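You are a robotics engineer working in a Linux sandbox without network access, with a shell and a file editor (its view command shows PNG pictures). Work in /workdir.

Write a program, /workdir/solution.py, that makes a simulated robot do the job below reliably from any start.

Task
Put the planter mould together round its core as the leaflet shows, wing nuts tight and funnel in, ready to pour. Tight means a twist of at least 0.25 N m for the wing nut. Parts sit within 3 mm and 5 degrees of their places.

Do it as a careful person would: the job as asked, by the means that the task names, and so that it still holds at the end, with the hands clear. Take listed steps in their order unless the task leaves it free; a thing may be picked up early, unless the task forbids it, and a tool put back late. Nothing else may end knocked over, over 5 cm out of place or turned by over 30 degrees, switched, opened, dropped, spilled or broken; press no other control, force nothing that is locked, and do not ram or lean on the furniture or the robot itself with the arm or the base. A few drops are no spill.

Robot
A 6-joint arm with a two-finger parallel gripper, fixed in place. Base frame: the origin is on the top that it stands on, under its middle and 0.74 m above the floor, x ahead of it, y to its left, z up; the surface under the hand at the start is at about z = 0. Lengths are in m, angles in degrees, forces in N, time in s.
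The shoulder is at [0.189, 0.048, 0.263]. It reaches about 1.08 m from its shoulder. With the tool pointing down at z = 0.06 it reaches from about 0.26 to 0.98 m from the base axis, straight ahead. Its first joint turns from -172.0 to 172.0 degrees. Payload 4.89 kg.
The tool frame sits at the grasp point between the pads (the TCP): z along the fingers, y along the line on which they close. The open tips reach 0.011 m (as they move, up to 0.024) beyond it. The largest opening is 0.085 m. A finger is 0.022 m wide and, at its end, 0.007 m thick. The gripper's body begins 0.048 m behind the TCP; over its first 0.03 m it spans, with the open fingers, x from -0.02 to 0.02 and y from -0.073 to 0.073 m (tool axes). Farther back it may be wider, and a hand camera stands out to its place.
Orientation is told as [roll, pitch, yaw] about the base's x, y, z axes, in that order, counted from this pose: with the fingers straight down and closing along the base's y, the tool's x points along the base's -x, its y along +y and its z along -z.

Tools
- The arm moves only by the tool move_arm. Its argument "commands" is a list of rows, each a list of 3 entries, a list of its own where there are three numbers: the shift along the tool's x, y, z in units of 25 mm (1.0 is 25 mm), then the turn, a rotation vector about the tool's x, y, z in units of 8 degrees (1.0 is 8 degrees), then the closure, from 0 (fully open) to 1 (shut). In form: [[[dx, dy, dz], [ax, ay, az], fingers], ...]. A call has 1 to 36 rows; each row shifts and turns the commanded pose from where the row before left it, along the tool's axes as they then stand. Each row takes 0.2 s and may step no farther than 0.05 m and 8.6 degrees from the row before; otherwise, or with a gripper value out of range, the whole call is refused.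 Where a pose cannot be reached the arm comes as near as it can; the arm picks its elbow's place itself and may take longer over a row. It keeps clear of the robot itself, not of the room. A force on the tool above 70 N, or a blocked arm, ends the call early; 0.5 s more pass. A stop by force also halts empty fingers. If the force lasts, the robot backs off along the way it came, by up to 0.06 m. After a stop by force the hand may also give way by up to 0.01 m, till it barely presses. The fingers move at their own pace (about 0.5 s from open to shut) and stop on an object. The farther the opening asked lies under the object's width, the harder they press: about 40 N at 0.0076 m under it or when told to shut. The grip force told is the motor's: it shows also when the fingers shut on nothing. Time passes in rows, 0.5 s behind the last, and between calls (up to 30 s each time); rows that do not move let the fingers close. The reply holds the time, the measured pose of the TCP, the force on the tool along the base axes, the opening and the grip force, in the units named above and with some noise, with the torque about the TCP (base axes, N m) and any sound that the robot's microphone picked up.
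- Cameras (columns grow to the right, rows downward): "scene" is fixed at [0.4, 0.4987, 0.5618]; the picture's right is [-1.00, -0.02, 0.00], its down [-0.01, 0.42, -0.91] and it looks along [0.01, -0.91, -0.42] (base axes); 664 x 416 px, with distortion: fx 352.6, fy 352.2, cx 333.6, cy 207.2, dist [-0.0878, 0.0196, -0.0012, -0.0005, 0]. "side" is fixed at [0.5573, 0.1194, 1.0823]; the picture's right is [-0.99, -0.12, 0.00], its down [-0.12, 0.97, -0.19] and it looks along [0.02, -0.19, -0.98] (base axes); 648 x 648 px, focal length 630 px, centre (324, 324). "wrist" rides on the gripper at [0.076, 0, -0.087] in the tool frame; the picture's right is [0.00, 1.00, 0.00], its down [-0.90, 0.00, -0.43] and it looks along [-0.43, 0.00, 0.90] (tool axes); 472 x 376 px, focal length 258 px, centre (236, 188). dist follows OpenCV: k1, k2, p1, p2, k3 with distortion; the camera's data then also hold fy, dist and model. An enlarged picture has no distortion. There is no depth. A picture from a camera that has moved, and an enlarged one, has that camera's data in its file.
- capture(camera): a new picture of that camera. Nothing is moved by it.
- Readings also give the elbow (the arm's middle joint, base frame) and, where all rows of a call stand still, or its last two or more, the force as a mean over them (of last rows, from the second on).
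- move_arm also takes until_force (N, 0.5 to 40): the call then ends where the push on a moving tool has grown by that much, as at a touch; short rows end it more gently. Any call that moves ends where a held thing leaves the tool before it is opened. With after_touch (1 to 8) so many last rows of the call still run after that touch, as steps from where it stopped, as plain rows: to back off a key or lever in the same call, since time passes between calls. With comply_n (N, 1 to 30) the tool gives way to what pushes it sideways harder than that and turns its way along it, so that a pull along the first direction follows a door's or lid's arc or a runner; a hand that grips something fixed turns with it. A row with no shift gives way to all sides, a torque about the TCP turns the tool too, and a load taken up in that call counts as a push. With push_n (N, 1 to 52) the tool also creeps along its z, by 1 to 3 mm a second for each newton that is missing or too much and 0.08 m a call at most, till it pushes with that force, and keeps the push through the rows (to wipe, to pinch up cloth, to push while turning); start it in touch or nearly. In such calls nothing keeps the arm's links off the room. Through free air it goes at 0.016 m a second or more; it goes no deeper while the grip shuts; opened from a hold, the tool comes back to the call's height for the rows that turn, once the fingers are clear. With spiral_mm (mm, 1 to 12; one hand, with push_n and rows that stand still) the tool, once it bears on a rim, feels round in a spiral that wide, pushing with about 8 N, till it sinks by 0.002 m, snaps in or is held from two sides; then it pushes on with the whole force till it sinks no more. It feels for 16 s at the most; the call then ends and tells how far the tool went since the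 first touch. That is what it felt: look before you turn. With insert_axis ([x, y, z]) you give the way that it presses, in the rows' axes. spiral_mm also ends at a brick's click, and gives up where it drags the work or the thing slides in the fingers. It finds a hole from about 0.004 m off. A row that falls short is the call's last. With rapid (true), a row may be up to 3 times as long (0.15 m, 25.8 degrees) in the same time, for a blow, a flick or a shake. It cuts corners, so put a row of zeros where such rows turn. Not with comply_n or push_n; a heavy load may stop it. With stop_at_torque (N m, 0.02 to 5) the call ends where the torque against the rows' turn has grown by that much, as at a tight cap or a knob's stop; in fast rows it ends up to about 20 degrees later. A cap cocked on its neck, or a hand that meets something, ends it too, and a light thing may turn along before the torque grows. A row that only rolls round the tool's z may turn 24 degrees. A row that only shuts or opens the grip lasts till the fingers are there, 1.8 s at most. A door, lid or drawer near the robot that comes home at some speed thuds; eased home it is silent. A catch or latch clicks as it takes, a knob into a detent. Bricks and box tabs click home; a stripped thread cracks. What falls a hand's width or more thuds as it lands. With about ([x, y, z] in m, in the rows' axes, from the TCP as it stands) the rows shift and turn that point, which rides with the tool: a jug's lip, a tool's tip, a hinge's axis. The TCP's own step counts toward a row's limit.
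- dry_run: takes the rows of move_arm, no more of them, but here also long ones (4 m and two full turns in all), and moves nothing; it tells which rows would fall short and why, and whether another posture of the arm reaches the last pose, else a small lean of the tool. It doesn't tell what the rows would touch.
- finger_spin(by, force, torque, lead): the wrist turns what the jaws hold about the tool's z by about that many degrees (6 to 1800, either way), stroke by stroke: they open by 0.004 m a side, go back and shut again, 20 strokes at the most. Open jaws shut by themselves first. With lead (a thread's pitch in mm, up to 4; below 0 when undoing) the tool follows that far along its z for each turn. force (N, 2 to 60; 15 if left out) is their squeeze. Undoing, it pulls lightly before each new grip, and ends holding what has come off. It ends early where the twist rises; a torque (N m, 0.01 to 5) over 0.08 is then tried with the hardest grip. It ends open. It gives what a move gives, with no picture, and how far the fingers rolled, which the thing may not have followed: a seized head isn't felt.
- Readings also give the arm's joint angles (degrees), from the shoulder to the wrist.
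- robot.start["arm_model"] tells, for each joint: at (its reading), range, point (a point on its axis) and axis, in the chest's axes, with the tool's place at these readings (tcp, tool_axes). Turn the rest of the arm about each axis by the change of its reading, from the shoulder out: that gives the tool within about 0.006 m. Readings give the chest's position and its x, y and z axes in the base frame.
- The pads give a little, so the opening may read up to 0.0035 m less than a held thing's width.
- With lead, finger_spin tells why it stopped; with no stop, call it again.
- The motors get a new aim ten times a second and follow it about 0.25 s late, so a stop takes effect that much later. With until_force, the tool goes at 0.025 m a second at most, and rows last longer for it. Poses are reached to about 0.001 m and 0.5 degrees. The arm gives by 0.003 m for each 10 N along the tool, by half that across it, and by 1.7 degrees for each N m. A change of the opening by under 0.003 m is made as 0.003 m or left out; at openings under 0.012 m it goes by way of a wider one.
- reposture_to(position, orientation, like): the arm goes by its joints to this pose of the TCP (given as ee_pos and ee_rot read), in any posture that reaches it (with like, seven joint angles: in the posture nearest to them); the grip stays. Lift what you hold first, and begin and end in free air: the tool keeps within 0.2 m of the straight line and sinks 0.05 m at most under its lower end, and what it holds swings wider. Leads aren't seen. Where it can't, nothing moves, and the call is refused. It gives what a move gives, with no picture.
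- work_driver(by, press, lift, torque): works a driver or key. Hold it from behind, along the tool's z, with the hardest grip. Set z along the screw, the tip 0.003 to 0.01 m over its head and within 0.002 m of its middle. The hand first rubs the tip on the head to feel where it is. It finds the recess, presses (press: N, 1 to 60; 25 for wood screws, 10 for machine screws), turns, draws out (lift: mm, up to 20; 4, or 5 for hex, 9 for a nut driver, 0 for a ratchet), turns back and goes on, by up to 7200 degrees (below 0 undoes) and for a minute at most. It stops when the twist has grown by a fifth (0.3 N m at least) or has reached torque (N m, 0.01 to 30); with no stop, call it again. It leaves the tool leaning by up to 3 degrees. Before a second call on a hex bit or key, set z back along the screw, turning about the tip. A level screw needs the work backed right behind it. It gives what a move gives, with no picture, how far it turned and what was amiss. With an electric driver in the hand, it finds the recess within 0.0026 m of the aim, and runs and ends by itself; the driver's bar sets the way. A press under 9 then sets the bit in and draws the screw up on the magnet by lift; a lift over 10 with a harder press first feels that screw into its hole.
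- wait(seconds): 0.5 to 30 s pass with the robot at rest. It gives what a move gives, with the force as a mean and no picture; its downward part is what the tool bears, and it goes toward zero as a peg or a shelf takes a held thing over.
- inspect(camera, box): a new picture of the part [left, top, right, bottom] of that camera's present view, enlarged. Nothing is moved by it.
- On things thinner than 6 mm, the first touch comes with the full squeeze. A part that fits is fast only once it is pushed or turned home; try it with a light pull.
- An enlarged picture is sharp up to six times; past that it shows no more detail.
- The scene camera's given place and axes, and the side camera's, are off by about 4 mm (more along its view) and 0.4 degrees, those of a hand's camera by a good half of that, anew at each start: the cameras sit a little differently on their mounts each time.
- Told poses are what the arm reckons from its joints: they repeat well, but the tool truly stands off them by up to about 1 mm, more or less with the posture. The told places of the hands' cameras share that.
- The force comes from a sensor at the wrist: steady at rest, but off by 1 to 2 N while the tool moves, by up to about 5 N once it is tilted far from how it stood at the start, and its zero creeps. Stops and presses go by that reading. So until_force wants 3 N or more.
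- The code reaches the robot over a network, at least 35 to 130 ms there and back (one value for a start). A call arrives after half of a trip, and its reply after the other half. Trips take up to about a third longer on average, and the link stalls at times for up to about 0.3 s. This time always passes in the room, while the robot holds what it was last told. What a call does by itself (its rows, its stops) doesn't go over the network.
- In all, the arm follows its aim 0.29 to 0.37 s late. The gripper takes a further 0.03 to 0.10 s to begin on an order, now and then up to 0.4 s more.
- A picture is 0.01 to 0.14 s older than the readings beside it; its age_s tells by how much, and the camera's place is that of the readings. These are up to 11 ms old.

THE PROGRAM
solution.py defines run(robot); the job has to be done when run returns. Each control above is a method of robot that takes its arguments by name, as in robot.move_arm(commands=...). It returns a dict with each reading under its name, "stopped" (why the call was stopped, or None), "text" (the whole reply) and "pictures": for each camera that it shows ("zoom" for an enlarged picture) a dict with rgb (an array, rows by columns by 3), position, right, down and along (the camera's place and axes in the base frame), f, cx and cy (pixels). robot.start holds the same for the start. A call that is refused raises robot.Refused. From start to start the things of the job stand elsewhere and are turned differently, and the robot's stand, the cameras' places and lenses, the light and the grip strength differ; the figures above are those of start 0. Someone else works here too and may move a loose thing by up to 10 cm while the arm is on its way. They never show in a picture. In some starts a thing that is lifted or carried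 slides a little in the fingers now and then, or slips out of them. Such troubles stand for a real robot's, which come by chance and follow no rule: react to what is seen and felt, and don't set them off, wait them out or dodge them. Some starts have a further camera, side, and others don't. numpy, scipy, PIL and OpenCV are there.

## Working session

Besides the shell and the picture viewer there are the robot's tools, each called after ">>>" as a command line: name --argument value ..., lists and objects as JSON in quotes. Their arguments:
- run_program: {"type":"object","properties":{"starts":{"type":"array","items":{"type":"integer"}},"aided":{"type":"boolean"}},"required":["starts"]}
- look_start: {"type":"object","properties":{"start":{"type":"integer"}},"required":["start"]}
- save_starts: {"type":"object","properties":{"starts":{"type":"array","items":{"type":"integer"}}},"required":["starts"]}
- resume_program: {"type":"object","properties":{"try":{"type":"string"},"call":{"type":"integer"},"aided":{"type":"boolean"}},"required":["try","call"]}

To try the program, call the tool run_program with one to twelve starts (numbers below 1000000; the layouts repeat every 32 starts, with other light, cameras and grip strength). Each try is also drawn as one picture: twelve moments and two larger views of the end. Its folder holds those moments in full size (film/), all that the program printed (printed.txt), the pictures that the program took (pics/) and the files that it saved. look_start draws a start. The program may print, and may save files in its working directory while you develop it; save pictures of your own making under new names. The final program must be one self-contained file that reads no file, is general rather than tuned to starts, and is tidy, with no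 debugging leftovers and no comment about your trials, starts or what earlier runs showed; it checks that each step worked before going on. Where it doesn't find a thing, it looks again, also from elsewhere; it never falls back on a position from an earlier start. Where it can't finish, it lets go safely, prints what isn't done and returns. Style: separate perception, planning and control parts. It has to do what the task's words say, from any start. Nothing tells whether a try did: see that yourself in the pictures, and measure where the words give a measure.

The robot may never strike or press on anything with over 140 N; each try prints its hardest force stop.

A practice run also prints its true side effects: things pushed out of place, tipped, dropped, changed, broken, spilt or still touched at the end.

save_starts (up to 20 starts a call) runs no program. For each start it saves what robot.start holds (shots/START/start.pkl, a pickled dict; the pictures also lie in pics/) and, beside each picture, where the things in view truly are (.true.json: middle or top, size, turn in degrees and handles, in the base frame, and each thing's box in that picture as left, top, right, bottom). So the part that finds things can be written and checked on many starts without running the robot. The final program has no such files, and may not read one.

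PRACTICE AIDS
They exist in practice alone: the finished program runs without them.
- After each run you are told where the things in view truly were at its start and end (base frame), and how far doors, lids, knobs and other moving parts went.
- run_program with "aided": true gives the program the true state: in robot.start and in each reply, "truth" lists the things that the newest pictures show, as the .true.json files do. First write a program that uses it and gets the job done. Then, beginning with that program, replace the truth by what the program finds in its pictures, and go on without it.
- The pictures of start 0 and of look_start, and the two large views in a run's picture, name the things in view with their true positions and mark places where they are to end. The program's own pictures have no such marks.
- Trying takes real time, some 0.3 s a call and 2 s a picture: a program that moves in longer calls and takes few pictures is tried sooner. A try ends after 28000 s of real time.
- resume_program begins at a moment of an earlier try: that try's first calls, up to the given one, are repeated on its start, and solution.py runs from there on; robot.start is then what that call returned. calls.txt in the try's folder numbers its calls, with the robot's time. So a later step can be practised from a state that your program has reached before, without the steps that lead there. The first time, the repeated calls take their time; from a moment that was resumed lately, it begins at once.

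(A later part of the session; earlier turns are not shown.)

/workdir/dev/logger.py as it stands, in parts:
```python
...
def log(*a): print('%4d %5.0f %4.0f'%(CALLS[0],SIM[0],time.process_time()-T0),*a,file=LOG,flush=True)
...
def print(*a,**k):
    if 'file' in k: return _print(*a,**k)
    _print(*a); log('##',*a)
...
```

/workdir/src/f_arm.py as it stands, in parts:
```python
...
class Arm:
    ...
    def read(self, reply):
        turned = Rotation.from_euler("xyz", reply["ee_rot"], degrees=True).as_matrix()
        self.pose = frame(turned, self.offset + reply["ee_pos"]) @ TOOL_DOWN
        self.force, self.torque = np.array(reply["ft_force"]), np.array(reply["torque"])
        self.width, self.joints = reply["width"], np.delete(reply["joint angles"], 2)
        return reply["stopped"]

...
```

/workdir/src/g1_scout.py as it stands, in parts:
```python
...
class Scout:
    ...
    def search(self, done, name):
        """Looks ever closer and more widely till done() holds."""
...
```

```bash
cd /workdir; cat > slips.py <<'E'
import re,glob,sys
for f in sorted(sum((glob.glob(f'runs/{r}_start*/log.txt') for r in sys.argv[1:]),[])):
    L=open(f).read().split('\n'); kind=None; plan=''; tp=0; out=[]
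    for i,l in enumerate(L):
        if 'ADVANCE' in l: kind=l.split('ADVANCE ')[1][:4]
        if ' plan width' in l: plan=re.search(r'width (\d+)',l)[1]
        if re.search(r'fit o\d+ pick',l): tp=i
        m=re.search(r'held (\w+) (\S+) (FAIL)? *\[(.*)\]',l)
        if m:
            v=[float(x) for x in m[4].split()]
            if max(map(abs,v[:3]))>2.5 or max(map(abs,v[3:]))>4 or m[3]: out.append(f'slide {kind} w{plan} {m[2]} {v}')
        if '##' in l and ('left the tool' in l or 'slipped' in l):
            nxt=' '.join(x for x in L[i+1:i+12] if ' rec ' in x and kind in x or 'confirm' in x)
            r=re.findall(r'(\d\.\d\d) \w+@(\S+ y\S+ r\d)',nxt)
            out.append(f"DROP {kind} w{plan} call {l.split()[0]} {re.search(r'z[0-9.]+',L[i-1])[0] if re.search(r'z[0-9.]+',L[i-1]) else ''} lines since pick {i-tp} {'CONFIRM' if 'confirm' in nxt else ''} {r[:1]}")
    for o in out: print(f.split('/')[1],o)
E
python3 slips.py 019 020 021
```

```text
019_start13 slide wing w42 0.75/0.76 [-0.4, -0.3, -8.6, -3.9, -1.2, -1.6]
019_start13 DROP wing w42 call 398 z184.1 lines since pick 9  [('0.07', '354,82,8 y-136 r1')]
019_start4 DROP wing w42 call 567 z170.0 lines since pick 5  [('0.17', '20,-375,8 y116 r2')]
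019_start5 slide foot w50 0.84/0.84 [0.5, -0.6, -3.1, -0.4, -0.0, 0.2]
019_start5 slide coll w7 0.95 [0.4, 0.7, -3.4, -0.4, 0.3, -0.6]
019_start5 DROP clam w34 call 233 z142.5 lines since pick 5  [('0.81', '382,-494,7 y90 r0')]
019_start5 slide wing w42 0.50/0.73 [0.2, -0.5, -6.0, -5.1, 0.1, -14.4]
019_start5 DROP wing w42 call 420 z188.7 lines since pick 9  [('0.06', '359,-145,8 y-176 r1')]
019_start6 slide side w19 0.86 [0.4, 0.4, -4.1, -0.5, -0.7, -0.9]
019_start6 slide clam w34 0.92 [0.6, -0.1, -3.1, -0.4, -0.4, -0.1]
019_start6 DROP wing w42 call 275 z50.3 lines since pick 5  [('0.78', '37,-623,7 y-165 r2')]
019_start6 slide wing w42 0.47/0.73 [-0.5, 1.1, -5.4, -5.8, -0.0, -13.7]
019_start6 DROP wing w42 call 430 z187.3 lines since pick 9  [('0.10', '321,-202,8 y-157 r3')]
019_start6 slide wing w21 0.91 [1.7, 0.6, 1.7, 3.1, 1.5, -6.6]
019_start6 slide wing w21 0.85/0.88 [0.9, 0.5, 2.2, 3.8, 2.9, -8.6]
019_start6 slide wing w21 0.81/0.88 [0.8, 0.9, 1.7, 4.0, 1.9, -8.3]
019_start6 slide wing w42 0.78/0.85 [0.7, -0.9, -0.7, 0.4, 1.1, 5.8]
019_start7 slide side w19 0.88 [-0.5, -0.1, -3.6, -0.2, 0.6, -1.2]
019_start7 slide wing w42 0.50/0.73 [0.1, 1.3, -6.0, -5.0, -0.1, -16.2]
019_start7 DROP wing w42 call 430 z187.5 lines since pick 9  [('0.13', '411,-170,8 y172 r1')]
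019_start9 DROP wing w42 call 424 z173.5 lines since pick 5  [('0.17', '659,-135,8 y-151 r2')]
019_start9 slide wing w42 0.70/0.68 [-0.7, 1.3, 5.1, -1.4, -1.7, 0.7]
019_start9 slide wing w42 0.72/0.73 [-0.1, 0.2, -0.2, -4.2, -2.2, 0.0]
019_start9 slide wing w42 0.69/0.70 [-0.2, 0.6, 5.0, 4.5, 0.6, 0.5]
019_start9 slide wing w42 0.67/0.68 [-0.1, 0.4, 5.9, 8.0, 1.6, 1.5]
019_start9 slide wing w42 0.72/0.72 [-0.2, 0.1, -0.4, -5.4, -3.8, -0.1]
019_start9 slide wing w42 0.71/0.70 [-0.4, 1.0, 0.4, 4.9, 3.3, 1.4]
019_start9 slide wing w42 0.74/0.74 [-0.9, 1.9, 3.8, 14.8, 7.2, 0.7]
019_start9 slide wing w42 0.70/0.71 [0.4, -1.2, 0.9, -17.5, -6.4, -1.6]
020_start3 DROP side w17 call 207 z218.8 lines since pick 5  [('0.93', '803,-311,13 y-167 r3')]
020_start3 slide clam w34 0.91 [-0.4, 0.1, -3.5, -0.3, 0.1, -0.1]
020_start5 slide foot w50 0.88 [0.1, 0.3, -6.7, 0.6, -0.1, -0.0]
020_start5 DROP side w19 call 139 z108.4 lines since pick 5  [('0.90', '349,-707,13 y-178 r1')]
020_start6 slide side w19 0.90 [-0.5, -0.1, -5.3, 0.7, -0.6, 0.8]
020_start6 DROP coll w7 call 216 z130.7 lines since pick 5  [('0.85', '396,-354,17 y0 r0')]
020_start7 slide foot w50 0.82/0.83 [0.1, 0.7, -4.8, -0.2, -0.2, 0.1]
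020_start7 DROP wing w42 call 397 z145.6 lines since pick 10  [('0.06', '405,-171,8 y-8 r3')]
021_start16 DROP side w19 call 176 z230.8 lines since pick 5 CONFIRM []
021_start16 slide side w19 0.84/0.85 [-0.1, 0.4, -4.3, -0.5, 1.0, -0.1]
021_start16 slide wing w42 0.72/0.72 [-0.3, -1.2, -4.1, 0.5, 1.4, 0.3]
021_start16 DROP wing w42 call 492 z144.4 lines since pick 14  []
021_start17 slide clam w34 0.92 [0.4, 0.5, -4.6, -0.3, 0.8, -0.1]
021_start18 slide foot w50 0.84/0.84 [0.4, 0.1, -4.2, -0.3, -0.5, 0.1]
021_start18 DROP foot w50 call 85 z61.2 lines since pick 5  [('0.96', '-21,-701,16 y61 r0')]
021_start18 DROP foot w50 call 105 z63.4 lines since pick 12 CONFIRM []
021_start18 slide side w19 0.85/0.86 [-0.6, -0.2, -4.5, 0.3, 1.1, -0.8]
021_start18 slide wing w42 0.73/0.75 [0.4, 0.4, -3.0, 1.7, -1.0, 0.6]
021_start19 DROP side w19 call 106 z103.8 lines since pick 5  [('0.95', '316,-600,13 y71 r1')]
021_start19 DROP side w65 call 145 z57.9 lines since pick 10  [('0.98', '77,-648,12 y-175 r1')]
021_start19 DROP side w65 call 183 z62.2 lines since pick 10  [('0.96', '4,-694,12 y-59 r1')]
021_start19 slide side w19 0.89 [0.3, -0.2, -5.7, 0.8, 0.0, -1.0]
021_start22 slide side w19 0.93 [-0.7, 0.2, -4.4, 0.4, -0.7, -1.2]
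021_start22 DROP side w19 call 164 z150.3 lines since pick 12 CONFIRM []
021_start22 DROP side w19 call 212 z164.6 lines since pick 5  [('0.95', '570,-29,13 y139 r1')]
021_start23 slide foot w50 0.76/0.76 [0.4, 0.0, -3.6, -0.0, 0.3, -0.3]
021_start23 slide core w12 0.82/0.85 [0.1, -0.8, -13.5, 0.0, 0.4, -0.0]
021_start24 slide side w19 0.88 [0.4, -0.4, -4.6, 0.4, -0.7, -1.0]
021_start24 slide side w19 0.87 [-0.3, 0.8, -4.6, -0.4, 0.6, 2.0]
```

```bash
cd /workdir && wc -l src/*
```

```text
   169 src/a_geometry.py
   152 src/b_parts.py
   286 src/c1_pictures.py
    96 src/c2_recognition.py
   224 src/c3_world.py
    81 src/d_kinematics.py
   175 src/e1_space.py
   176 src/e2_grasps.py
    72 src/e3_seats.py
   128 src/f_arm.py
   125 src/g1_scout.py
   250 src/g2_hand.py
   121 src/h_job.py
  2055 total
```

```bash
cd /workdir && cat src/h_job.py src/g2_hand.py
```

```text
# ======================================================================================
# The job
# ======================================================================================

class Job:
    """Works through the leaflet's steps; after a mishap it frees the hand, looks again and tries anew."""

    ATTEMPTS = 14

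    def __init__(self, robot):
        self.scout = Scout(robot)
        self.arm, self.world, self.hand = self.scout.arm, self.scout.world, Hand(self.scout)
        self.driver, self.shunned, self.awkward, self.used_spots = NutDriver(self.scout), [], [], []

    def run(self):
        steps = leaflet_steps()
        try:
            self.persist(self.prepare, 3)
            while steps:
                self.shunned, self.awkward, self.used_spots, self.scout.used_views = [], [], [], []
                self.persist(lambda: self.advance(steps[0]), self.ATTEMPTS)
                steps.pop(0)
        except Missing as reason:
            print(f"Stopped: {reason}. Not in place: {', '.join(seat.kind.name for seat in steps)}.")
        else:
            print("The mould is assembled, the wing nuts are tight and the funnel is in.")
        self.stand_clear()

    def persist(self, action, attempts):
        for _ in range(attempts):
            try:
                if action():
                    return
            except Mishap as mishap:
                print(f"Trying again: {mishap}.")
                self.recover()
        raise Missing("too many attempts failed")

    def prepare(self):
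        self.scout.survey()
        return True

    def advance(self, seat):
        """Brings a part a step nearer to the seat; whether the seat is filled."""
        world = self.world
        if not world.on_trial:
            self.fetch(seat)
        if not world.on_trial:
            return False
        self.scout.find_plate()
        world.seated.append((seat.kind, self.driver.screw_down(seat) if seat.kind is NUT else self.confirm()))
        world.on_trial = None
        return True

    def fetch(self, seat):
        """Puts a part into the seat, or down where it can be taken better."""
        world, hand = self.world, self.hand
        part = self.scout.find(seat.kind, self.rank)
        space = self.scout.space(but=part)
        spots = free_spots(world.floor, space, part, self.used_spots[-2:])
        plan = Planner(space, part, seat.goals(world.plate), spots, self.shunned).first_transfer()
        if plan is None:
            self.awkward.append(part.centre)
            raise Mishap(f"there is no way to take the {seat.kind.name}")
        grasp, stop = plan
        self.shunned.append(part.pose @ grasp.tool)
        hand.pick(part, grasp)
        if stop.grasps is not None:
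            hand.set_down(stop.pose)
            self.shunned, self.used_spots = [], self.used_spots + [stop.pose[:2, 3]]
            return
        place = inverse(world.plate.pose) @ stop.pose
        try:
            hand.insert(seat, place)
        except Mishap:
            if not hand.gripping and np.linalg.norm((hand.part.pose - stop.pose)[:2, 3]) < 0.03:
                world.on_trial = (seat.kind, place)
            raise
        hand.let_go(grasp.pinch)
        world.on_trial = (seat.kind, place)

    def rank(self, part):
        troubles = sum(np.linalg.norm(part.centre - place) < 0.03 for place in self.awkward)
        return troubles + np.linalg.norm(part.centre - self.arm.pose[:3, 3])

    def confirm(self):
        """Returns the place of the part on trial if it sits there; one that sits askew counts as loose again."""
        world, scout = self.world, self.scout
        for view in range(3):
            if view:
                scout.go_to_see(world.newest.centre, 0.2, used=scout.used_views)
                if not world.locate_mould(scout.eyes.wide(), world.newest):
                    raise Mishap("the mould is not where it was seen")
            scout.used_views.append(apply(self.arm.pose, scout.eyes.mount[:3, 3]))
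            part, goal = world.newest, world.newest
            spread = leeway(1.5, 1.5, 1.5, 1.5, 1.5, 2 if part.kind.period else 0)
            shows = locate([part], scout.eyes.close(part.points), spread, world.things())
            if shows and np.linalg.norm(part.centre - goal.centre) < 2.5 * MM and gap(part.pose, goal.pose)[1] < 4:
                return world.on_trial[1]
        world.on_trial = None
        world.loose.append(part)
        raise Mishap(f"the {part.kind.name} does not sit in its place")

    def recover(self):
        if self.hand.holding and self.world.on_trial:
            self.hand.let_go(self.hand.grasp.pinch)
        elif self.hand.holding:
            self.hand.put_back()

    def stand_clear(self):
        try:
            if self.world.plate:
                self.scout.go_to_see(self.world.plate.centre, 0.45)
        except Mishap as mishap:
            print(mishap)


def run(robot):
    Job(robot).run()


# ======================================================================================
# Control: taking parts up, setting them down and seating them
# ======================================================================================

class Hand:
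    """Moves one part at a time. While it holds one, `hold` is that part's pose in the tool frame."""

    OVER_STUDS = 0.15

    def __init__(self, scout):
        self.scout, self.arm, self.eyes, self.world = scout, scout.arm, scout.eyes, scout.world
        self.holding, self.grasp, self.hold, self.origin = False, None, None, None

    @property
    def part(self):
        return Part(self.grasp.kind, self.arm.pose @ self.hold)

    @property
    def gripping(self):
        return self.holding and self.arm.width > 0.6 * self.grasp.pinch.width

    def pick(self, part, grasp):
        arm, planned, pinch = self.arm, part.pose, grasp.pinch
        arm.opening = pinch.opening
        self.scout.travel(backed_off(part.pose @ grasp.tool, Planner.APPROACH), arm.opening)
        if not locate([part], self.eyes.close(part.points), on_table(2.5, 3, part), self.world.things(but=part)):
            raise Mishap(f"the {part.kind.name} is not where it was seen")
        if max(np.divide(gap(planned, part.pose), (0.006, 10))) > 1:
            raise Mishap(f"the {part.kind.name} lies otherwise than planned for")
        grasp = min((other for other in grasps_of(part.kind, part.pose) if other.pinch is pinch),
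                    key=lambda other: gap(other.tool, grasp.tool)[1], default=grasp)
        tool = part.pose @ grasp.tool
        if arm.go(backed_off(tool, 0.045), backed_off(tool, 0.02), step=0.005, until_force=8) or arm.go(
                arm.steered(tool), step=0.004, until_force=8):
            self.let_go(pinch)
            raise Mishap(f"the hand met something on its way to the {part.kind.name}")
        if not self._shut_on(pinch):
            self.let_go(pinch)
            raise Mishap(f"the fingers did not close on the {part.kind.name} as planned")
        self.holding, self.grasp, self.hold, self.origin = True, grasp, inverse(arm.pose) @ part.pose, arm.aim
        self.world.loose.remove(part)
        self._move(shift(z=0.025) @ arm.aim, step=0.008)

    def _shut_on(self, pinch):
        """Whether the fingers stop where they should. They reach farther as they shut, so near the table they feel for it."""
        arm, openings = self.arm, [0]
        spread, shut = (apply(arm.pose, box_corners(*hand_boxes(width)))[:2, :, 2].min() for width in (arm.width, pinch.width))
        if shut < 3 * MM:
            arm.go(shift(z=-spread - 4 * MM) @ arm.aim, step=1.5 * MM, until_force=4)
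            arm.settle(shift(z=spread - shut + 0.6 * MM) @ arm.pose)
            openings.insert(0, pinch.width - 6 * MM)
        for opening in openings:
            arm.grip(opening)
            if abs(arm.width - pinch.width) > 4 * MM:
                return False
        return True

    def set_down(self, goal):
        """Sets the held part on the table, the same way up as in the goal as far as there is room for that."""
        self._carry(shift(z=0.03) @ goal)
        self._look_at_held()
        part, space = self.part, self.scout.space()
        levelled = swung(part.pose, part.pose[:3, :3] @ goal[2, :3], UP)
        for pose in straight(part.pose, levelled, degrees=3)[::-1] + [part.pose]:
            pose = shift(z=-apply(pose, part.kind.points)[:, 2].min()) @ pose
            if space.admits(shift(z=2.5 * MM) @ pose @ inverse(self.hold), self.grasp.pinch.opening, 2 * MM):
                break
        self._steer(shift(z=0.01) @ pose)
        self._move(self._aim_for(shift(z=-3 * MM) @ pose), step=0.002, until_force=5)
        if self.part.points[:, 2].min() > 5 * MM:
            raise Mishap(f"the {part.kind.name} met something above the table")
        self.world.loose.append(self.part)
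        self.let_go(self.grasp.pinch)

    def insert(self, seat, place):
        """Lowers the held part into its seat, at a place in the plate's frame, till it rests; keeps hold of it."""
        low = seat.entry + Planner.HOVER
        if self.OVER_STUDS - place[2, 3] > low + 0.025:
            self._carry(shift(z=self.OVER_STUDS - place[2, 3]) @ self.world.plate.pose @ place)
            self._look_at_both()
        for force in (8, 15, 25):
            self._carry(shift(z=low) @ self.world.plate.pose @ place)
            self._look_at_both()
            goal = self.world.plate.pose @ place
            if not self.scout.space().admits(goal @ inverse(self.hold), self.grasp.pinch.width + 0.008, 0.5 * MM):
                raise Mishap(f"the {seat.kind.name} has slid too far in the fingers")
            self._lower(seat, goal, low, min(force, 8) if seat.kind is NUT else force)
            if self.part.pose[2, 3] - goal[2, 3] < (2.5 if seat.kind is NUT else 1.5) * MM:
                return
            self._move(self._aim_for(shift(z=low) @ goal), step=0.008)
        raise Mishap(f"the {seat.kind.name} does not go into its place")

    def _lower(self, seat, goal, height, force):
        """A side piece comes down a little outside its place, clear of its neighbours, and is then drawn in."""
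        outward = shift(*goal[:3, 0] * 3 * MM) if seat.kind is SIDE else np.eye(4)
        self._steer(shift(z=height) @ outward @ goal)
        way = [shift(z=7 * MM) @ outward @ goal, shift(z=6 * MM) @ goal] if seat.kind is SIDE else []
        if not way or not self._move(*map(self._aim_for, way), step=0.005, until_force=force):
            self._move(self._aim_for(shift(z=-2.5 * MM) @ goal), step=0.002, until_force=force)

    def let_go(self, pinch):
        self.arm.grip(pinch.opening)
        self.holding = False
        self.arm.go(backed_off(self.arm.aim, Planner.APPROACH), step=0.012)

    def put_back(self):
        """Lowers what is still held where it came from, or else where the hand is, till it touches, and lets it go."""
        arm, kind = self.arm, self.grasp.kind
        if arm.width > 3 * MM:
            try:
                if np.linalg.norm((self.part.centre - self.world.plate.centre)[:2]) < 0.12:
                    arm.go(shift(z=max(0.01, self.OVER_STUDS - self.part.points[:, 2].min())) @ arm.aim)
                self._carry(shift(z=0.04) @ self.origin @ self.hold)
            except Mishap as mishap:
                print(f"Setting it down here: {mishap}.")
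        if arm.width > 3 * MM:
            arm.go(shift(z=self.origin[2, 3] - arm.aim[2, 3] - 2 * MM) @ arm.aim, step=0.004, until_force=5)
        self.world.loose.append(self.part if self.gripping else Part(kind, kind.lying(0, *self.part.centre[:2], 0)))
        if arm.width > 3 * MM:
            self.let_go(self.grasp.pinch)
        self.holding, arm.opening = False, self.grasp.pinch.opening

    def _aim_for(self, pose):
        return self.arm.steered(pose @ inverse(self.hold))

    def _move(self, *poses, **options):
        stopped = self.arm.go(*poses, **options)
        self._check_grip(None if "until_force" in options else stopped)
        return stopped

    def _check_grip(self, stopped):
        if not self.gripping:
            raise Mishap(f"the {self.grasp.kind.name} slipped out of the fingers")
        if stopped:
            raise Mishap(f"stopped with the {self.grasp.kind.name}: {stopped}")

    def _carry(self, pose):
        self.scout.travel(pose @ inverse(self.hold), self.grasp.pinch.width, apply(self.hold, self.grasp.kind.points[::3]))

    def _steer(self, pose):
        self._check_grip(self.arm.settle(pose @ inverse(self.hold)))

    def _look_at_held(self):
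        """Finds how the part sits in the fingers; whether it shows there."""
        picture = self.eyes.close(self.part.points)
        part = self.part
        pads = self.arm.pose @ shift(z=finger_reach(self.arm.width) - 0.006)
        spun = part.kind.period or self.grasp.slant > 3 or part.kind is COLLAR
        shows = locate([part], picture, leeway(2, 0.7, 2, 1.5, 4, 2 if spun else 0), self.world.things(), about=pads)
        self.hold = inverse(picture.tool) @ part.pose
        return shows

    def _look_at_both(self):
        if not self._look_at_held():
            raise Mishap(f"the {self.grasp.kind.name} does not show between the fingers")
        if not self.world.locate_mould(self.eyes.wide(), self.part):
            raise Mishap("the mould is not where it was seen")


# ======================================================================================
# Control: screwing a wing nut down
# ======================================================================================

class NutDriver:
    """Takes a nut that sits on its stud by the hub, and runs it down in half turns."""

    THREAD, PRESS, HOVER, WIDE = 7.2 * MM, 1.5 * MM, 0.04, 0.054
    LAST_ROLL, TIGHT = 90.0, 0.5

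    def __init__(self, scout):
        self.scout, self.arm, self.eyes, self.world = scout, scout.arm, scout.eyes, scout.world

    def screw_down(self, seat):
        """Returns the place of the tight nut."""
        wings = heading((self.world.plate.pose @ self._look(seat))[:3, 0])
        self._tighten(seat, wings)
        place = self._look(seat)
        if seat.pose[2, 3] - place[2, 3] < self.THREAD - 3 * MM:
            raise Mishap("the wing nut is stiff before it is down")
        return seat.pose @ shift(z=-self.THREAD) @ turn("z", heading(place[:3, 0]))

    def _tool(self, seat, wings):
        """The pose in which the pads take the hub, with their tips just above the clamp bar."""
        place = (self.world.plate.pose @ seat.pose)[:3, 3] + (4.5 * MM + finger_reach(0.017) - self.THREAD) * UP
        return shift(*place) @ turn("z", wings) @ TOOL_DOWN

    def _look(self, seat):
        """The nut's place on its stud, as it shows from above."""
        world = self.world
        self.arm.opening = self.WIDE
        for roll in (0, 70, -70):
            outward = heading(self._tool(seat, 0)[:3, 3] - self.scout.kinematics.base)
            self.scout.travel(shift(z=self.HOVER) @ self._tool(seat, outward + roll), self.WIDE)
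            if not world.locate_mould(self.eyes.wide(), world.newest):
                raise Mishap("the mould is not where it was seen")
            middle = world.plate.pose @ seat.pose @ shift(z=-self.THREAD / 2)
            nuts = [Part(NUT, middle @ turn("z", yaw)) for yaw in range(0, 180, 30)]
            picture = self.eyes.close(np.vstack([nut.points for nut in nuts]))
            fit = max((Fit([nut], [picture], leeway(0.6, 0.6, 3, 2, 2, 10), world.things()) for nut in nuts),
                      key=lambda fit: fit.score)
            if fit.score > 0.5:
                world.on_trial = (NUT, inverse(world.plate.pose) @ fit.poses[0])
                return world.on_trial[1]
        world.on_trial = None
        raise Mishap("the wing nut is not on its stud")

    def _tighten(self, seat, wings):
        """Turns the nut, whose wings have the given heading, till it is tight."""
        arm = self.arm
        tool = self._tool(seat, heading(arm.pose[:3, 1]) - 90)
        arm.go(arm.steered(shift(z=self.HOVER) @ tool))
        if arm.go(arm.steered(tool), step=0.005, until_force=8):
            raise Mishap("the hand met something on its way to the wing nut")
        axis = arm.steered(tool)[:3, 3]
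        for _ in range(30):
            arm.go(frame(arm.aim[:3, :3], axis), step=0.004)
            self._roll(wrap(arm.joints[5] + heading(arm.pose[:3, 0]) - wings + 75, 180) - 75 - arm.joints[5], 22.5)
            idle_force, idle_torque = arm.force, arm.torque[2]
            arm.grip(0)
            if not 0.013 < arm.width < 0.023:
                arm.grip(self.WIDE)
                raise Mishap("the fingers did not close on the wing nut's hub")
            arm.go(shift(z=-self.PRESS) @ arm.aim)
            stopped = self._roll(self.LAST_ROLL - arm.joints[5], 12, stop_at_torque=0.15)
            axis[:2] += np.clip(0.1 * (arm.force - idle_force)[:2], -1, 1) * MM
            tight = stopped and self._pull_tight(idle_torque)
            wings = heading(arm.pose[:3, 0])
            arm.grip(self.WIDE)
            if tight:
                return
        raise Mishap("the wing nut does not come tight")

    def _pull_tight(self, idle_torque):
        """Turns on in small steps while the nut resists; whether its twist came to what is wanted."""
        arm, high = self.arm, 0
        for step in range(20):
            arm.follow([arm.aim @ turn("z", 3.5)] * 3)
            twist_now = arm.torque[2] - idle_torque
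            high = high + 1 if twist_now > self.TIGHT - 0.05 else 0
            if high == 2 or twist_now > self.TIGHT + 0.15:
                return True
            if arm.joints[5] > 165 or (step > 2 and twist_now < 0.1):
                break
        return False

    def _roll(self, degrees, step, **options):
        angles = np.linspace(0, degrees, int(abs(degrees) / step) + 2)[1:]
        return self.arm.follow([self.arm.aim @ turn("z", angle) for angle in angles], **options)
```

```bash
cd /workdir && cat src/a_geometry.py src/b_parts.py src/c2_recognition.py
```

```text
import itertools
from functools import cached_property, lru_cache

import cv2
import numpy as np
from scipy.sparse.csgraph import dijkstra
from scipy.spatial import cKDTree
from scipy.spatial.transform import Rotation

MM = 1e-3
UP = np.array([0.0, 0.0, 1.0])


# ======================================================================================
# Geometry: rigid transforms and triangle meshes
# ======================================================================================

def unit(v):
    return v / np.maximum(np.linalg.norm(v, axis=-1, keepdims=True), 1e-12)


def cross(a, b):
    return np.array([a[1] * b[2] - a[2] * b[1], a[2] * b[0] - a[0] * b[2], a[0] * b[1] - a[1] * b[0]])


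def frame(rot=None, pos=(0.0, 0.0, 0.0)):
    T = np.eye(4)
    if rot is not None:
        T[:3, :3] = rot
    T[:3, 3] = pos
    return T


def shift(x=0.0, y=0.0, z=0.0):
    return frame(pos=(x, y, z))


def turn(axis, degrees):
    c, s = np.cos(np.radians(degrees)), np.sin(np.radians(degrees))
    i, j = {"x": (1, 2), "y": (2, 0), "z": (0, 1)}[axis]
    T = np.eye(4)
    T[i, i], T[i, j], T[j, i], T[j, j] = c, -s, s, c
    return T


def twist(x):
    """The transform with shift x[:3] and rotation vector x[3:6]."""
    return frame(cv2.Rodrigues(np.asarray(x[3:6], float))[0], x[:3])


def inverse(T):
    return frame(T[:3, :3].T, -T[:3, :3].T @ T[:3, 3])


def apply(T, points):
    return points @ T[:3, :3].T + T[:3, 3]


def nudged(T, x):
    """T shifted by x[:3] and turned by x[3:6] about its own origin, in the outer axes."""
    return frame(twist(x)[:3, :3] @ T[:3, :3], T[:3, 3] + x[:3])


def rotation_vector(rot):
    return Rotation.from_matrix(rot[:3, :3]).as_rotvec()


def gap(A, B):
    """Distance (m) and angle (degrees) between two poses."""
    cosine = (np.trace(A[:3, :3].T @ B[:3, :3]) - 1) / 2
    return np.linalg.norm(A[:3, 3] - B[:3, 3]), np.degrees(np.arccos(np.clip(cosine, -1, 1)))


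def angle_between(a, b):
    return np.degrees(np.arccos(np.clip(unit(a) @ unit(b), -1, 1)))


def swung(T, a, b):
    """T turned about its own origin by the least turn that takes direction a to direction b."""
    return nudged(T, np.r_[0, 0, 0, unit(cross(a, b)) * np.radians(angle_between(a, b))])


def heading(v):
    return np.degrees(np.arctan2(v[1], v[0]))


def wrap(degrees, period=360.0):
    return (degrees + period / 2) % period - period / 2


def straight(start, end, step=0.03, degrees=7.0):
    """Evenly spaced poses along the straight way from start (left out) to end."""
    distance, angle = gap(start, end)
    count = max(1, int(np.ceil(max(distance / step, angle / degrees))))
    x = np.r_[end[:3, 3] - start[:3, 3], rotation_vector(end @ inverse(start))]
    return [nudged(start, x * k / count) for k in range(1, count + 1)]


class Mesh:
    """Closed triangle surfaces, with the edges that can show in a picture."""

    def __init__(self, solids):
        vertices, faces, count = [], [], 0
        for v, f in solids:
            _, first, index = np.unique(np.round(v, 7) + 0.0, axis=0, return_index=True, return_inverse=True)
            f = first[index.ravel()][f]
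            f = f[(f[:, 0] != f[:, 1]) & (f[:, 1] != f[:, 2]) & (f[:, 0] != f[:, 2])]
            if np.sum(v[f[:, 0]] * np.cross(v[f[:, 1]], v[f[:, 2]])) < 0:
                f = f[:, ::-1]
            vertices.append(v)
            faces.append(f + count)
            count += len(v)
        self.vertices, self.faces = np.vstack(vertices), np.vstack(faces)
        self.triangles = self.vertices[self.faces]
        a, b, c = self.triangles.transpose(1, 0, 2)
        self.normals = unit(np.cross(b - a, c - a) * 1e6)
        pairs = np.sort(self.faces[:, [[0, 1], [1, 2], [2, 0]]].reshape(-1, 2), axis=1)
        order = np.lexsort(pairs.T)
        twin = np.flatnonzero(np.all(pairs[order[1:]] == pairs[order[:-1]], axis=1))
        self.edges = pairs[order[twin]]
        self.sides = np.stack([order[twin], order[twin + 1]], axis=1) // 3
        self.crease = np.sum(self.normals[self.sides[:, 0]] * self.normals[self.sides[:, 1]], axis=1) < 0.9

    def facing(self, eye):
        return np.sum(self.normals * (eye - self.triangles[:, 0]), axis=1) > 0

    def hides(self, eye, points):
        """Whether the mesh lies between the eye and each point (both in the mesh's frame)."""
        a, b, c = (self.triangles[self.facing(eye)] - eye).transpose(1, 0, 2)
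        rays = points - eye
        rays = (rays - unit(rays) * 0.4 * MM).astype(np.float32)
        hit = np.ones((len(rays), len(a)), bool)
        for p, q in ((a, b), (b, c), (c, a)):
            hit &= rays @ unit(np.cross(p, q) * 1e6).T.astype(np.float32) < -2e-7
        normal = unit(np.cross(b - a, c - a) * 1e6)
        hit &= rays @ normal.T.astype(np.float32) < np.sum(normal * a, axis=1)
        return hit.any(axis=1)


def sweep(sections, closed):
    """The solid through a series of outlines (sections x corners x 3), as a ring or with capped ends."""
    m, n = sections.shape[:2]
    i, j = np.meshgrid(np.arange(m if closed else m - 1), np.arange(n), indexing="ij")
    a, b, c, d = i * n + j, i * n + (j + 1) % n, (i + 1) % m * n + (j + 1) % n, (i + 1) % m * n + j
    faces = [np.stack(f, axis=-1).reshape(-1, 3) for f in ((a, b, c), (a, c, d))]
    if not closed:
        fan = np.array([(0, k + 1, k) for k in range(1, n - 1)])
        faces += [fan, fan[:, ::-1] + (m - 1) * n]
    return sections.reshape(-1, 3), np.vstack(faces)


def lathe(profile, steps, at=(0.0, 0.0), phase=0.0):
    """The solid of revolution of a closed (radius, height) outline given in mm."""
    r, z = np.array(profile, float).T
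    angle = np.radians(phase) + np.arange(steps)[:, None] * 2 * np.pi / steps
    return sweep(np.stack([at[0] + r * np.cos(angle), at[1] + r * np.sin(angle), z + 0 * angle], axis=-1) * MM, True)


def slab(outline, low, high):
    """The prism over a convex (x, y) outline, in mm."""
    return sweep(np.array([[(x, y, z) for x, y in outline] for z in (low, high)], float) * MM, False)


def rectangle(half_x, half_y):
    return [(half_x, half_y), (-half_x, half_y), (-half_x, -half_y), (half_x, -half_y)]


def moved(solid, T):
    return apply(T, solid[0]), solid[1]


# ======================================================================================
# The parts of the mould and the hand (dimensions in mm, origins at the bottom)
# ======================================================================================

def plate_solids(steps):
    rings = [((110, 75), 0), ((110, 75), 20), ((51.1, 51.1), 20), ((50.9, 50.9), 17)]
    body = sweep(np.array([[(x, y, z) for x, y in rectangle(*half)] for half, z in rings]) * MM, False)
    stud = [(0, 20), (8, 20), (8, 107.2), (4, 107.2), (4, 130), (3, 132.7), (0, 132.7)]
    return [body] + [lathe(stud, steps // 2, at=(x, 0)) for x in (-80, 80)]


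def foot_solids(steps):
    rib = sweep(np.array([[(x, -3, 8), (x, 3, 8), (x, 0, 11)] for x in (26, 47)]) * MM, False)
    return [slab(rectangle(50, 50), 0, 7.9),
            lathe([(46.8, 8), (49.9, 8), (49.9, 12), (48.3, 12), (46.8, 10.4)], steps),
            lathe([(0, 8), (27.2, 8), (27.2, 20.5), (25.6, 22), (0, 22)], 8),
            lathe([(0, 22), (5, 22), (5, 31.5), (3.5, 33), (0, 33)], steps // 2)] + [
        moved(rib, turn("z", angle)) for angle in (0, 90, 180, 270)]


def core_solids(steps):
    return [lathe([(0, 0), (19, 0), (16.2, 37), (13.5, 40), (6, 40), (6, 59), (5, 60), (0, 60)], steps)]


def side_solids(steps):
    """A quarter of the wall; the mould's axis lies SIDE_RADIUS behind its origin."""
    sections = []
    for share, end in [(-1, True)] + [(s, False) for s in np.linspace(-1, 1, steps // 4 + 1)] + [(1, True)]:
        corners = []
        for radius, z in [(27.6, 0), (46, 0), (46, 48), (42, 48), (42, 64), (40, 66), (27.6, 66)]:
            angle = share * (np.pi / 4 - (0.2 if end else 3.4) / radius)
            if radius < 30:
                radius *= np.cos(np.pi / 8) / np.cos(abs(angle) - np.pi / 8)
            corners.append((radius * np.cos(angle) - SIDE_RADIUS, radius * np.sin(angle), max(z, 3.2 * end)))
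        sections.append(corners)
    return [sweep(np.array(sections) * MM, False)]


def collar_solids(steps):
    return [lathe([(44.1, 0), (48, 0), (48, 34), (44.1, 34), (42.6, 32.5), (42.6, 1.5)], steps)]


def bar_solids(steps):
    def with_hole(x, radius, left, right):
        angle = np.arange(steps // 2) * 4 * np.pi / steps
        way = np.stack([np.cos(angle), np.sin(angle)], axis=1)
        border = way / np.abs(way).max(axis=1, keepdims=True)
        border = np.stack([np.interp(border[:, 0], [-1, 1], [left, right]), 16.85 * border[:, 1]], axis=1)
        hole, mouth = way * radius + (x, 0), way * (radius + 1.5) + (x, 0)
        rings = [(border, 0), (border, 13.85), (mouth, 13.85), (hole, 12.4), (hole, 1.5), (mouth, 0)]
        return np.stack([np.c_[ring, np.full(len(ring), z)] for ring, z in rings], axis=1) * MM

    thirds = [(-80, 4.5, -97.85, -40), (0, 7.7, -40, 40), (80, 4.5, 40, 97.85)]
    solids = [sweep(with_hole(*third), True) for third in thirds]
    vertices = np.vstack([v for v, _ in solids])
    faces = np.vstack([f + k * len(solids[0][0]) for k, (_, f) in enumerate(solids)])
    seam = np.all(np.isclose(np.abs(vertices[faces][..., 0]), 40 * MM), axis=1) & (np.ptp(vertices[faces][..., 0], axis=1) < MM)
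    return [(vertices, faces[~seam])]


def nut_solids(steps):
    outline = [(7, 2.4), (20.2, 7.2), (21, 9), (21, 19.6), (19.9, 21.8), (16.7, 23), (11.9, 21.9), (7, 11)]
    wing = moved(slab(outline, -1.9, 1.9), turn("x", 90))
    hub = lathe([(5.3, 0), (9.5, 0), (8.1, 13), (4.7, 13), (4.1, 1.2)], steps // 2)
    return [hub, wing, moved(wing, turn("z", 180))]


def funnel_solids(steps):
    return [lathe([(4.7, 0), (6.3, 0), (7.3, 1), (7.3, 13.5), (10.7, 13.5), (26, 36), (26, 48), (24, 48), (24, 36.7),
                   (4.7, 13.7)], steps)]


def leaflet_solids(_):
    return [sweep(np.array([[(x, 0, 0), (x, 153.5, 265), (x, 193, 0)] for x in (-210, 210)]) * MM, False)]


def surface_points(mesh, spacing):
    """Points that cover a mesh, about one in each cube of the given size."""
    points = []
    for a, b, c in mesh.triangles:
        u, v = (np.linspace(0, 1, int(1.5 * np.linalg.norm(edge) / spacing) + 2) for edge in (b - a, c - b))
        points.append((a + u[:, None, None] * (b - a + v[None, :, None] * (c - b))).reshape(-1, 3))
    points = np.vstack([mesh.vertices] + points)
    return points[np.unique(np.floor(points / spacing), axis=0, return_index=True)[1]]


class Kind:
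    """A kind of part: its shape, its colour, the ways it can lie (upright first) and its symmetry."""

    def __init__(self, name, colour, solids, tilts, period):
        self.name, self.colour, self.period = name, colour, period
        self.mesh, self.rough = Mesh(solids(64)), Mesh(solids(16))
        self.centre = (self.mesh.vertices.min(axis=0) + self.mesh.vertices.max(axis=0)) / 2
        self.radius = np.linalg.norm(self.mesh.vertices - self.centre, axis=1).max()
        self.points = surface_points(Mesh(solids(32)), np.interp(self.radius, [0.1, 0.14, 0.27], [3, 6, 8]) * MM)
        self.rests = []
        for tilt in tilts:
            centre = apply(tilt, self.centre)
            self.rests.append(shift(-centre[0], -centre[1], -apply(tilt, self.mesh.vertices)[:, 2].min()) @ tilt)

    def lying(self, rest, x, y, yaw):
        return shift(x, y) @ turn("z", yaw) @ self.rests[rest]

    def span(self, rest):
        """After how many degrees of yaw the part looks the same again as it lies; 0 if it always does."""
        return self.period if abs(self.rests[rest][2, 2]) > 0.999 else 360


SIDE_RADIUS = 33.0
UPRIGHT, INVERTED = np.eye(4), turn("x", 180)
PLATE = Kind("plate", "grey", plate_solids, [UPRIGHT], 180)
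FOOT = Kind("foot piece", "blue", foot_solids, [UPRIGHT], 90)
CORE = Kind("core", "grey", core_solids, [UPRIGHT, turn("x", 94.3)], 0)
SIDE = Kind("side piece", "teal", side_solids,
            [UPRIGHT, turn("y", -90), *(turn("y", 90) @ turn("z", roll) for roll in (-11.2, 11.2)), INVERTED], 360)
COLLAR = Kind("collar", "orange", collar_solids, [UPRIGHT, turn("x", 90)], 0)
BAR = Kind("clamp bar", "wood", bar_solids, [UPRIGHT, turn("x", 90)], 180)
NUT = Kind("wing nut", "brass", nut_solids, [UPRIGHT, *(turn("x", 96.6) @ turn("z", roll) for roll in (0, -14.5, 14.5))], 180)
FUNNEL = Kind("funnel", "yellow", funnel_solids, [UPRIGHT, turn("x", 62.6), INVERTED], 0)
KINDS = [PLATE, FOOT, CORE, SIDE, COLLAR, BAR, NUT, FUNNEL]
LEAFLET = Kind("leaflet", "grey", leaflet_solids, [UPRIGHT], 360)
PLINTH = Mesh([slab([(152, 133), (-115, 133), (-115, -217), (152, -217)], 66, 103)])

FULL_OPENING, PAD_HALF = 0.0853, 0.011


def finger_reach(opening):
    """How far the finger tips stand beyond the TCP at an opening."""
    return np.sqrt(0.0572 ** 2 - (opening / 2 - 0.0053) ** 2) - 0.0325


@lru_cache(maxsize=64)
def hand_boxes(opening):
    """The hand as boxes in the tool frame: (lowest corners, highest corners). The first two are the fingers."""
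    y, tip = opening / 2 / MM, finger_reach(opening) / MM
    paired = [((-11, y, tip - 38), (11, y + 7.2, tip)),
              ((-14, y + 6, tip - 38), (14, y + 14, tip - 30)),
              ((-20, y + 1, tip - 56), (20, y + 31, tip - 38)),
              ((-20, 0, -94), (20, 62 + 0.27 * y, tip - 56))]
    boxes = []
    for (x0, y0, z0), (x1, y1, z1) in paired:
        boxes += [((x0, y0, z0), (x1, y1, z1)), ((x0, -y1, z0), (x1, -y0, z1))]
    boxes += [((-20, -35, -90), (20, 35, -48)), ((-38, -38, -135), (38, 38, -84)), ((-57, -19, -114), (-35, 19, -72)),
              ((38, -7, -125), (70, 7, -96)), ((64, -16, -114), (97, 16, -74))]
    return np.array(boxes).transpose(1, 0, 2) * MM


def box_corners(low, high):
    pick = np.array(list(itertools.product((0, 1), repeat=3)))
    return low[:, None] + pick * (high - low)[:, None]


# ======================================================================================
# Perception: telling parts by their colour and outline
# ======================================================================================

def hidden_by(picture, parts):
    """The pixels that the hand, the robot's plinth or some parts take up."""
    mask = picture.hand_mask | widened(picture.mask_of(PLINTH.vertices[None]), 4)
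    for part in parts:
        mask |= picture.cover(part)
    return mask


def blobs_of(picture, region):
    """The patches in a region that are not bare table and are large enough to be a part, largest first."""
    mask = cv2.morphologyEx((region & ~picture.bare).astype(np.uint8), cv2.MORPH_OPEN, np.ones((2, 2)))
    count, labels, stats, centres = cv2.connectedComponentsWithStats(mask)
    blobs = []
    for label in sorted(range(1, count), key=lambda label: -stats[label, cv2.CC_STAT_AREA]):
        place = picture.ground(centres[label], 0.0)
        if place is not None and stats[label, cv2.CC_STAT_AREA] > (14 * MM * picture.pixels_per_metre(place)) ** 2:
            blobs.append(labels == label)
    return blobs


def evidence(picture, kind, hidden):
    """For each pixel: how much it speaks for a part of this kind, whether it shows, whether it has the kind's colour."""
    own = picture.coloured(kind.colour) & ~hidden
    return np.dstack([0.5 * own + 0.5 * (~picture.bare & ~hidden), ~hidden, own]).astype(np.float32)


def likeness(picture, part, hidden):
    """How well a part's silhouette matches the colours (0 to 1); None if too little of the part shows."""
    inside = picture.silhouette(part)
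    around = widened(inside, 8 * MM * picture.pixels_per_metre(part.centre)) & ~inside
    maps = evidence(picture, part.kind, hidden)
    credit, shown, _ = maps[inside].sum(axis=0)
    if shown * picture.contains(picture.pixels(part.points[::5])).mean() <= 0.55 * inside.sum():
        return None
    return credit / (shown + maps[around, 2].sum())


def guesses(picture, kind, blob, hidden):
    """Slides the kind's silhouettes over a blob: (match, part) for each way that it may lie on the table."""
    pixel = np.argwhere(blob).mean(axis=0)[::-1]
    place = picture.ground(pixel, kind.centre[2])
    if place is None:
        return []
    scale = min(1.0, 28 / (kind.radius * picture.pixels_per_metre(place)))
    size = np.rint(picture.size * scale).astype(int)
    maps = cv2.resize(evidence(picture, kind, hidden | ~widened(blob, 4)), size, interpolation=cv2.INTER_AREA)
    maps[..., 1] = cv2.resize((~hidden).astype(np.float32), size, interpolation=cv2.INTER_AREA)
    seam, found = int(8 * MM * picture.pixels_per_metre(place) * scale) + 1, []
    for rest in range(len(kind.rests)):
        height = apply(kind.rests[rest], kind.centre)[2]
        place = picture.ground(pixel, height)
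        for yaw in range(0, kind.span(rest) or 1, 5 if kind.radius > 0.09 else 15):
            inside = picture.silhouette(Part(kind, kind.lying(rest, *place[:2], yaw)), scale)
            if not inside.any() or maps[..., 2].sum() < 0.12 * inside.sum():
                break
            around = widened(inside, seam) & ~inside
            x, y, w, h = cv2.boundingRect((inside | around).astype(np.uint8))
            kernels = [mask[y:y + h, x:x + w].astype(np.float32) for mask in (inside, inside, around)]
            credit, shown, spill = (cv2.filter2D(maps[..., k], -1, kernels[k], borderType=cv2.BORDER_CONSTANT)
                                    for k in range(3))
            match = credit / (np.maximum(shown, 0.8 * inside.sum()) + spill)
            _, best, _, at = cv2.minMaxLoc(match)
            moved_to = picture.ground(pixel + (np.array(at) - (x + w // 2, y + h // 2)) / scale, height)
            if moved_to is not None:
                found.append((best, Part(kind, kind.lying(rest, *moved_to[:2], yaw))))
    return found


def on_table(distance, degrees, part):
    """The leeway of a part that lies on the table."""
    if abs(part.pose[2, 2]) > 0.999:
        return leeway(distance, distance, 0.7, 0, 0, degrees if part.kind.period else 0)
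    return leeway(distance, distance, 0.7, 1.5, 1.5, degrees)


def recognise(picture, blob, hidden, others, kinds):
    """The part that explains a blob best, with the grade of that explanation; (0, None) if none does."""
    found = sorted((guess for kind in kinds for guess in guesses(picture, kind, blob, hidden)), key=lambda g: -g[0])
    tried, best = [], (0.0, None)
    for match, part in found:
        if match < max(0.45, found[0][0] - 0.15) or len(tried) == 8:
            break
        if all(other.kind is not part.kind or gap(other.pose, part.pose)[1] > 20
               or angle_between(other.pose[2, :3], part.pose[2, :3]) > 10 for other in tried):
            tried.append(part)
            fit = Fit([part], [picture], on_table(3, 6, part), others)
            part = Part(part.kind, fit.poses[0])
            grade = fit.score * (likeness(picture, part, hidden) or 0)
            best = max(best, (grade, part), key=lambda entry: entry[0])
    return best
```

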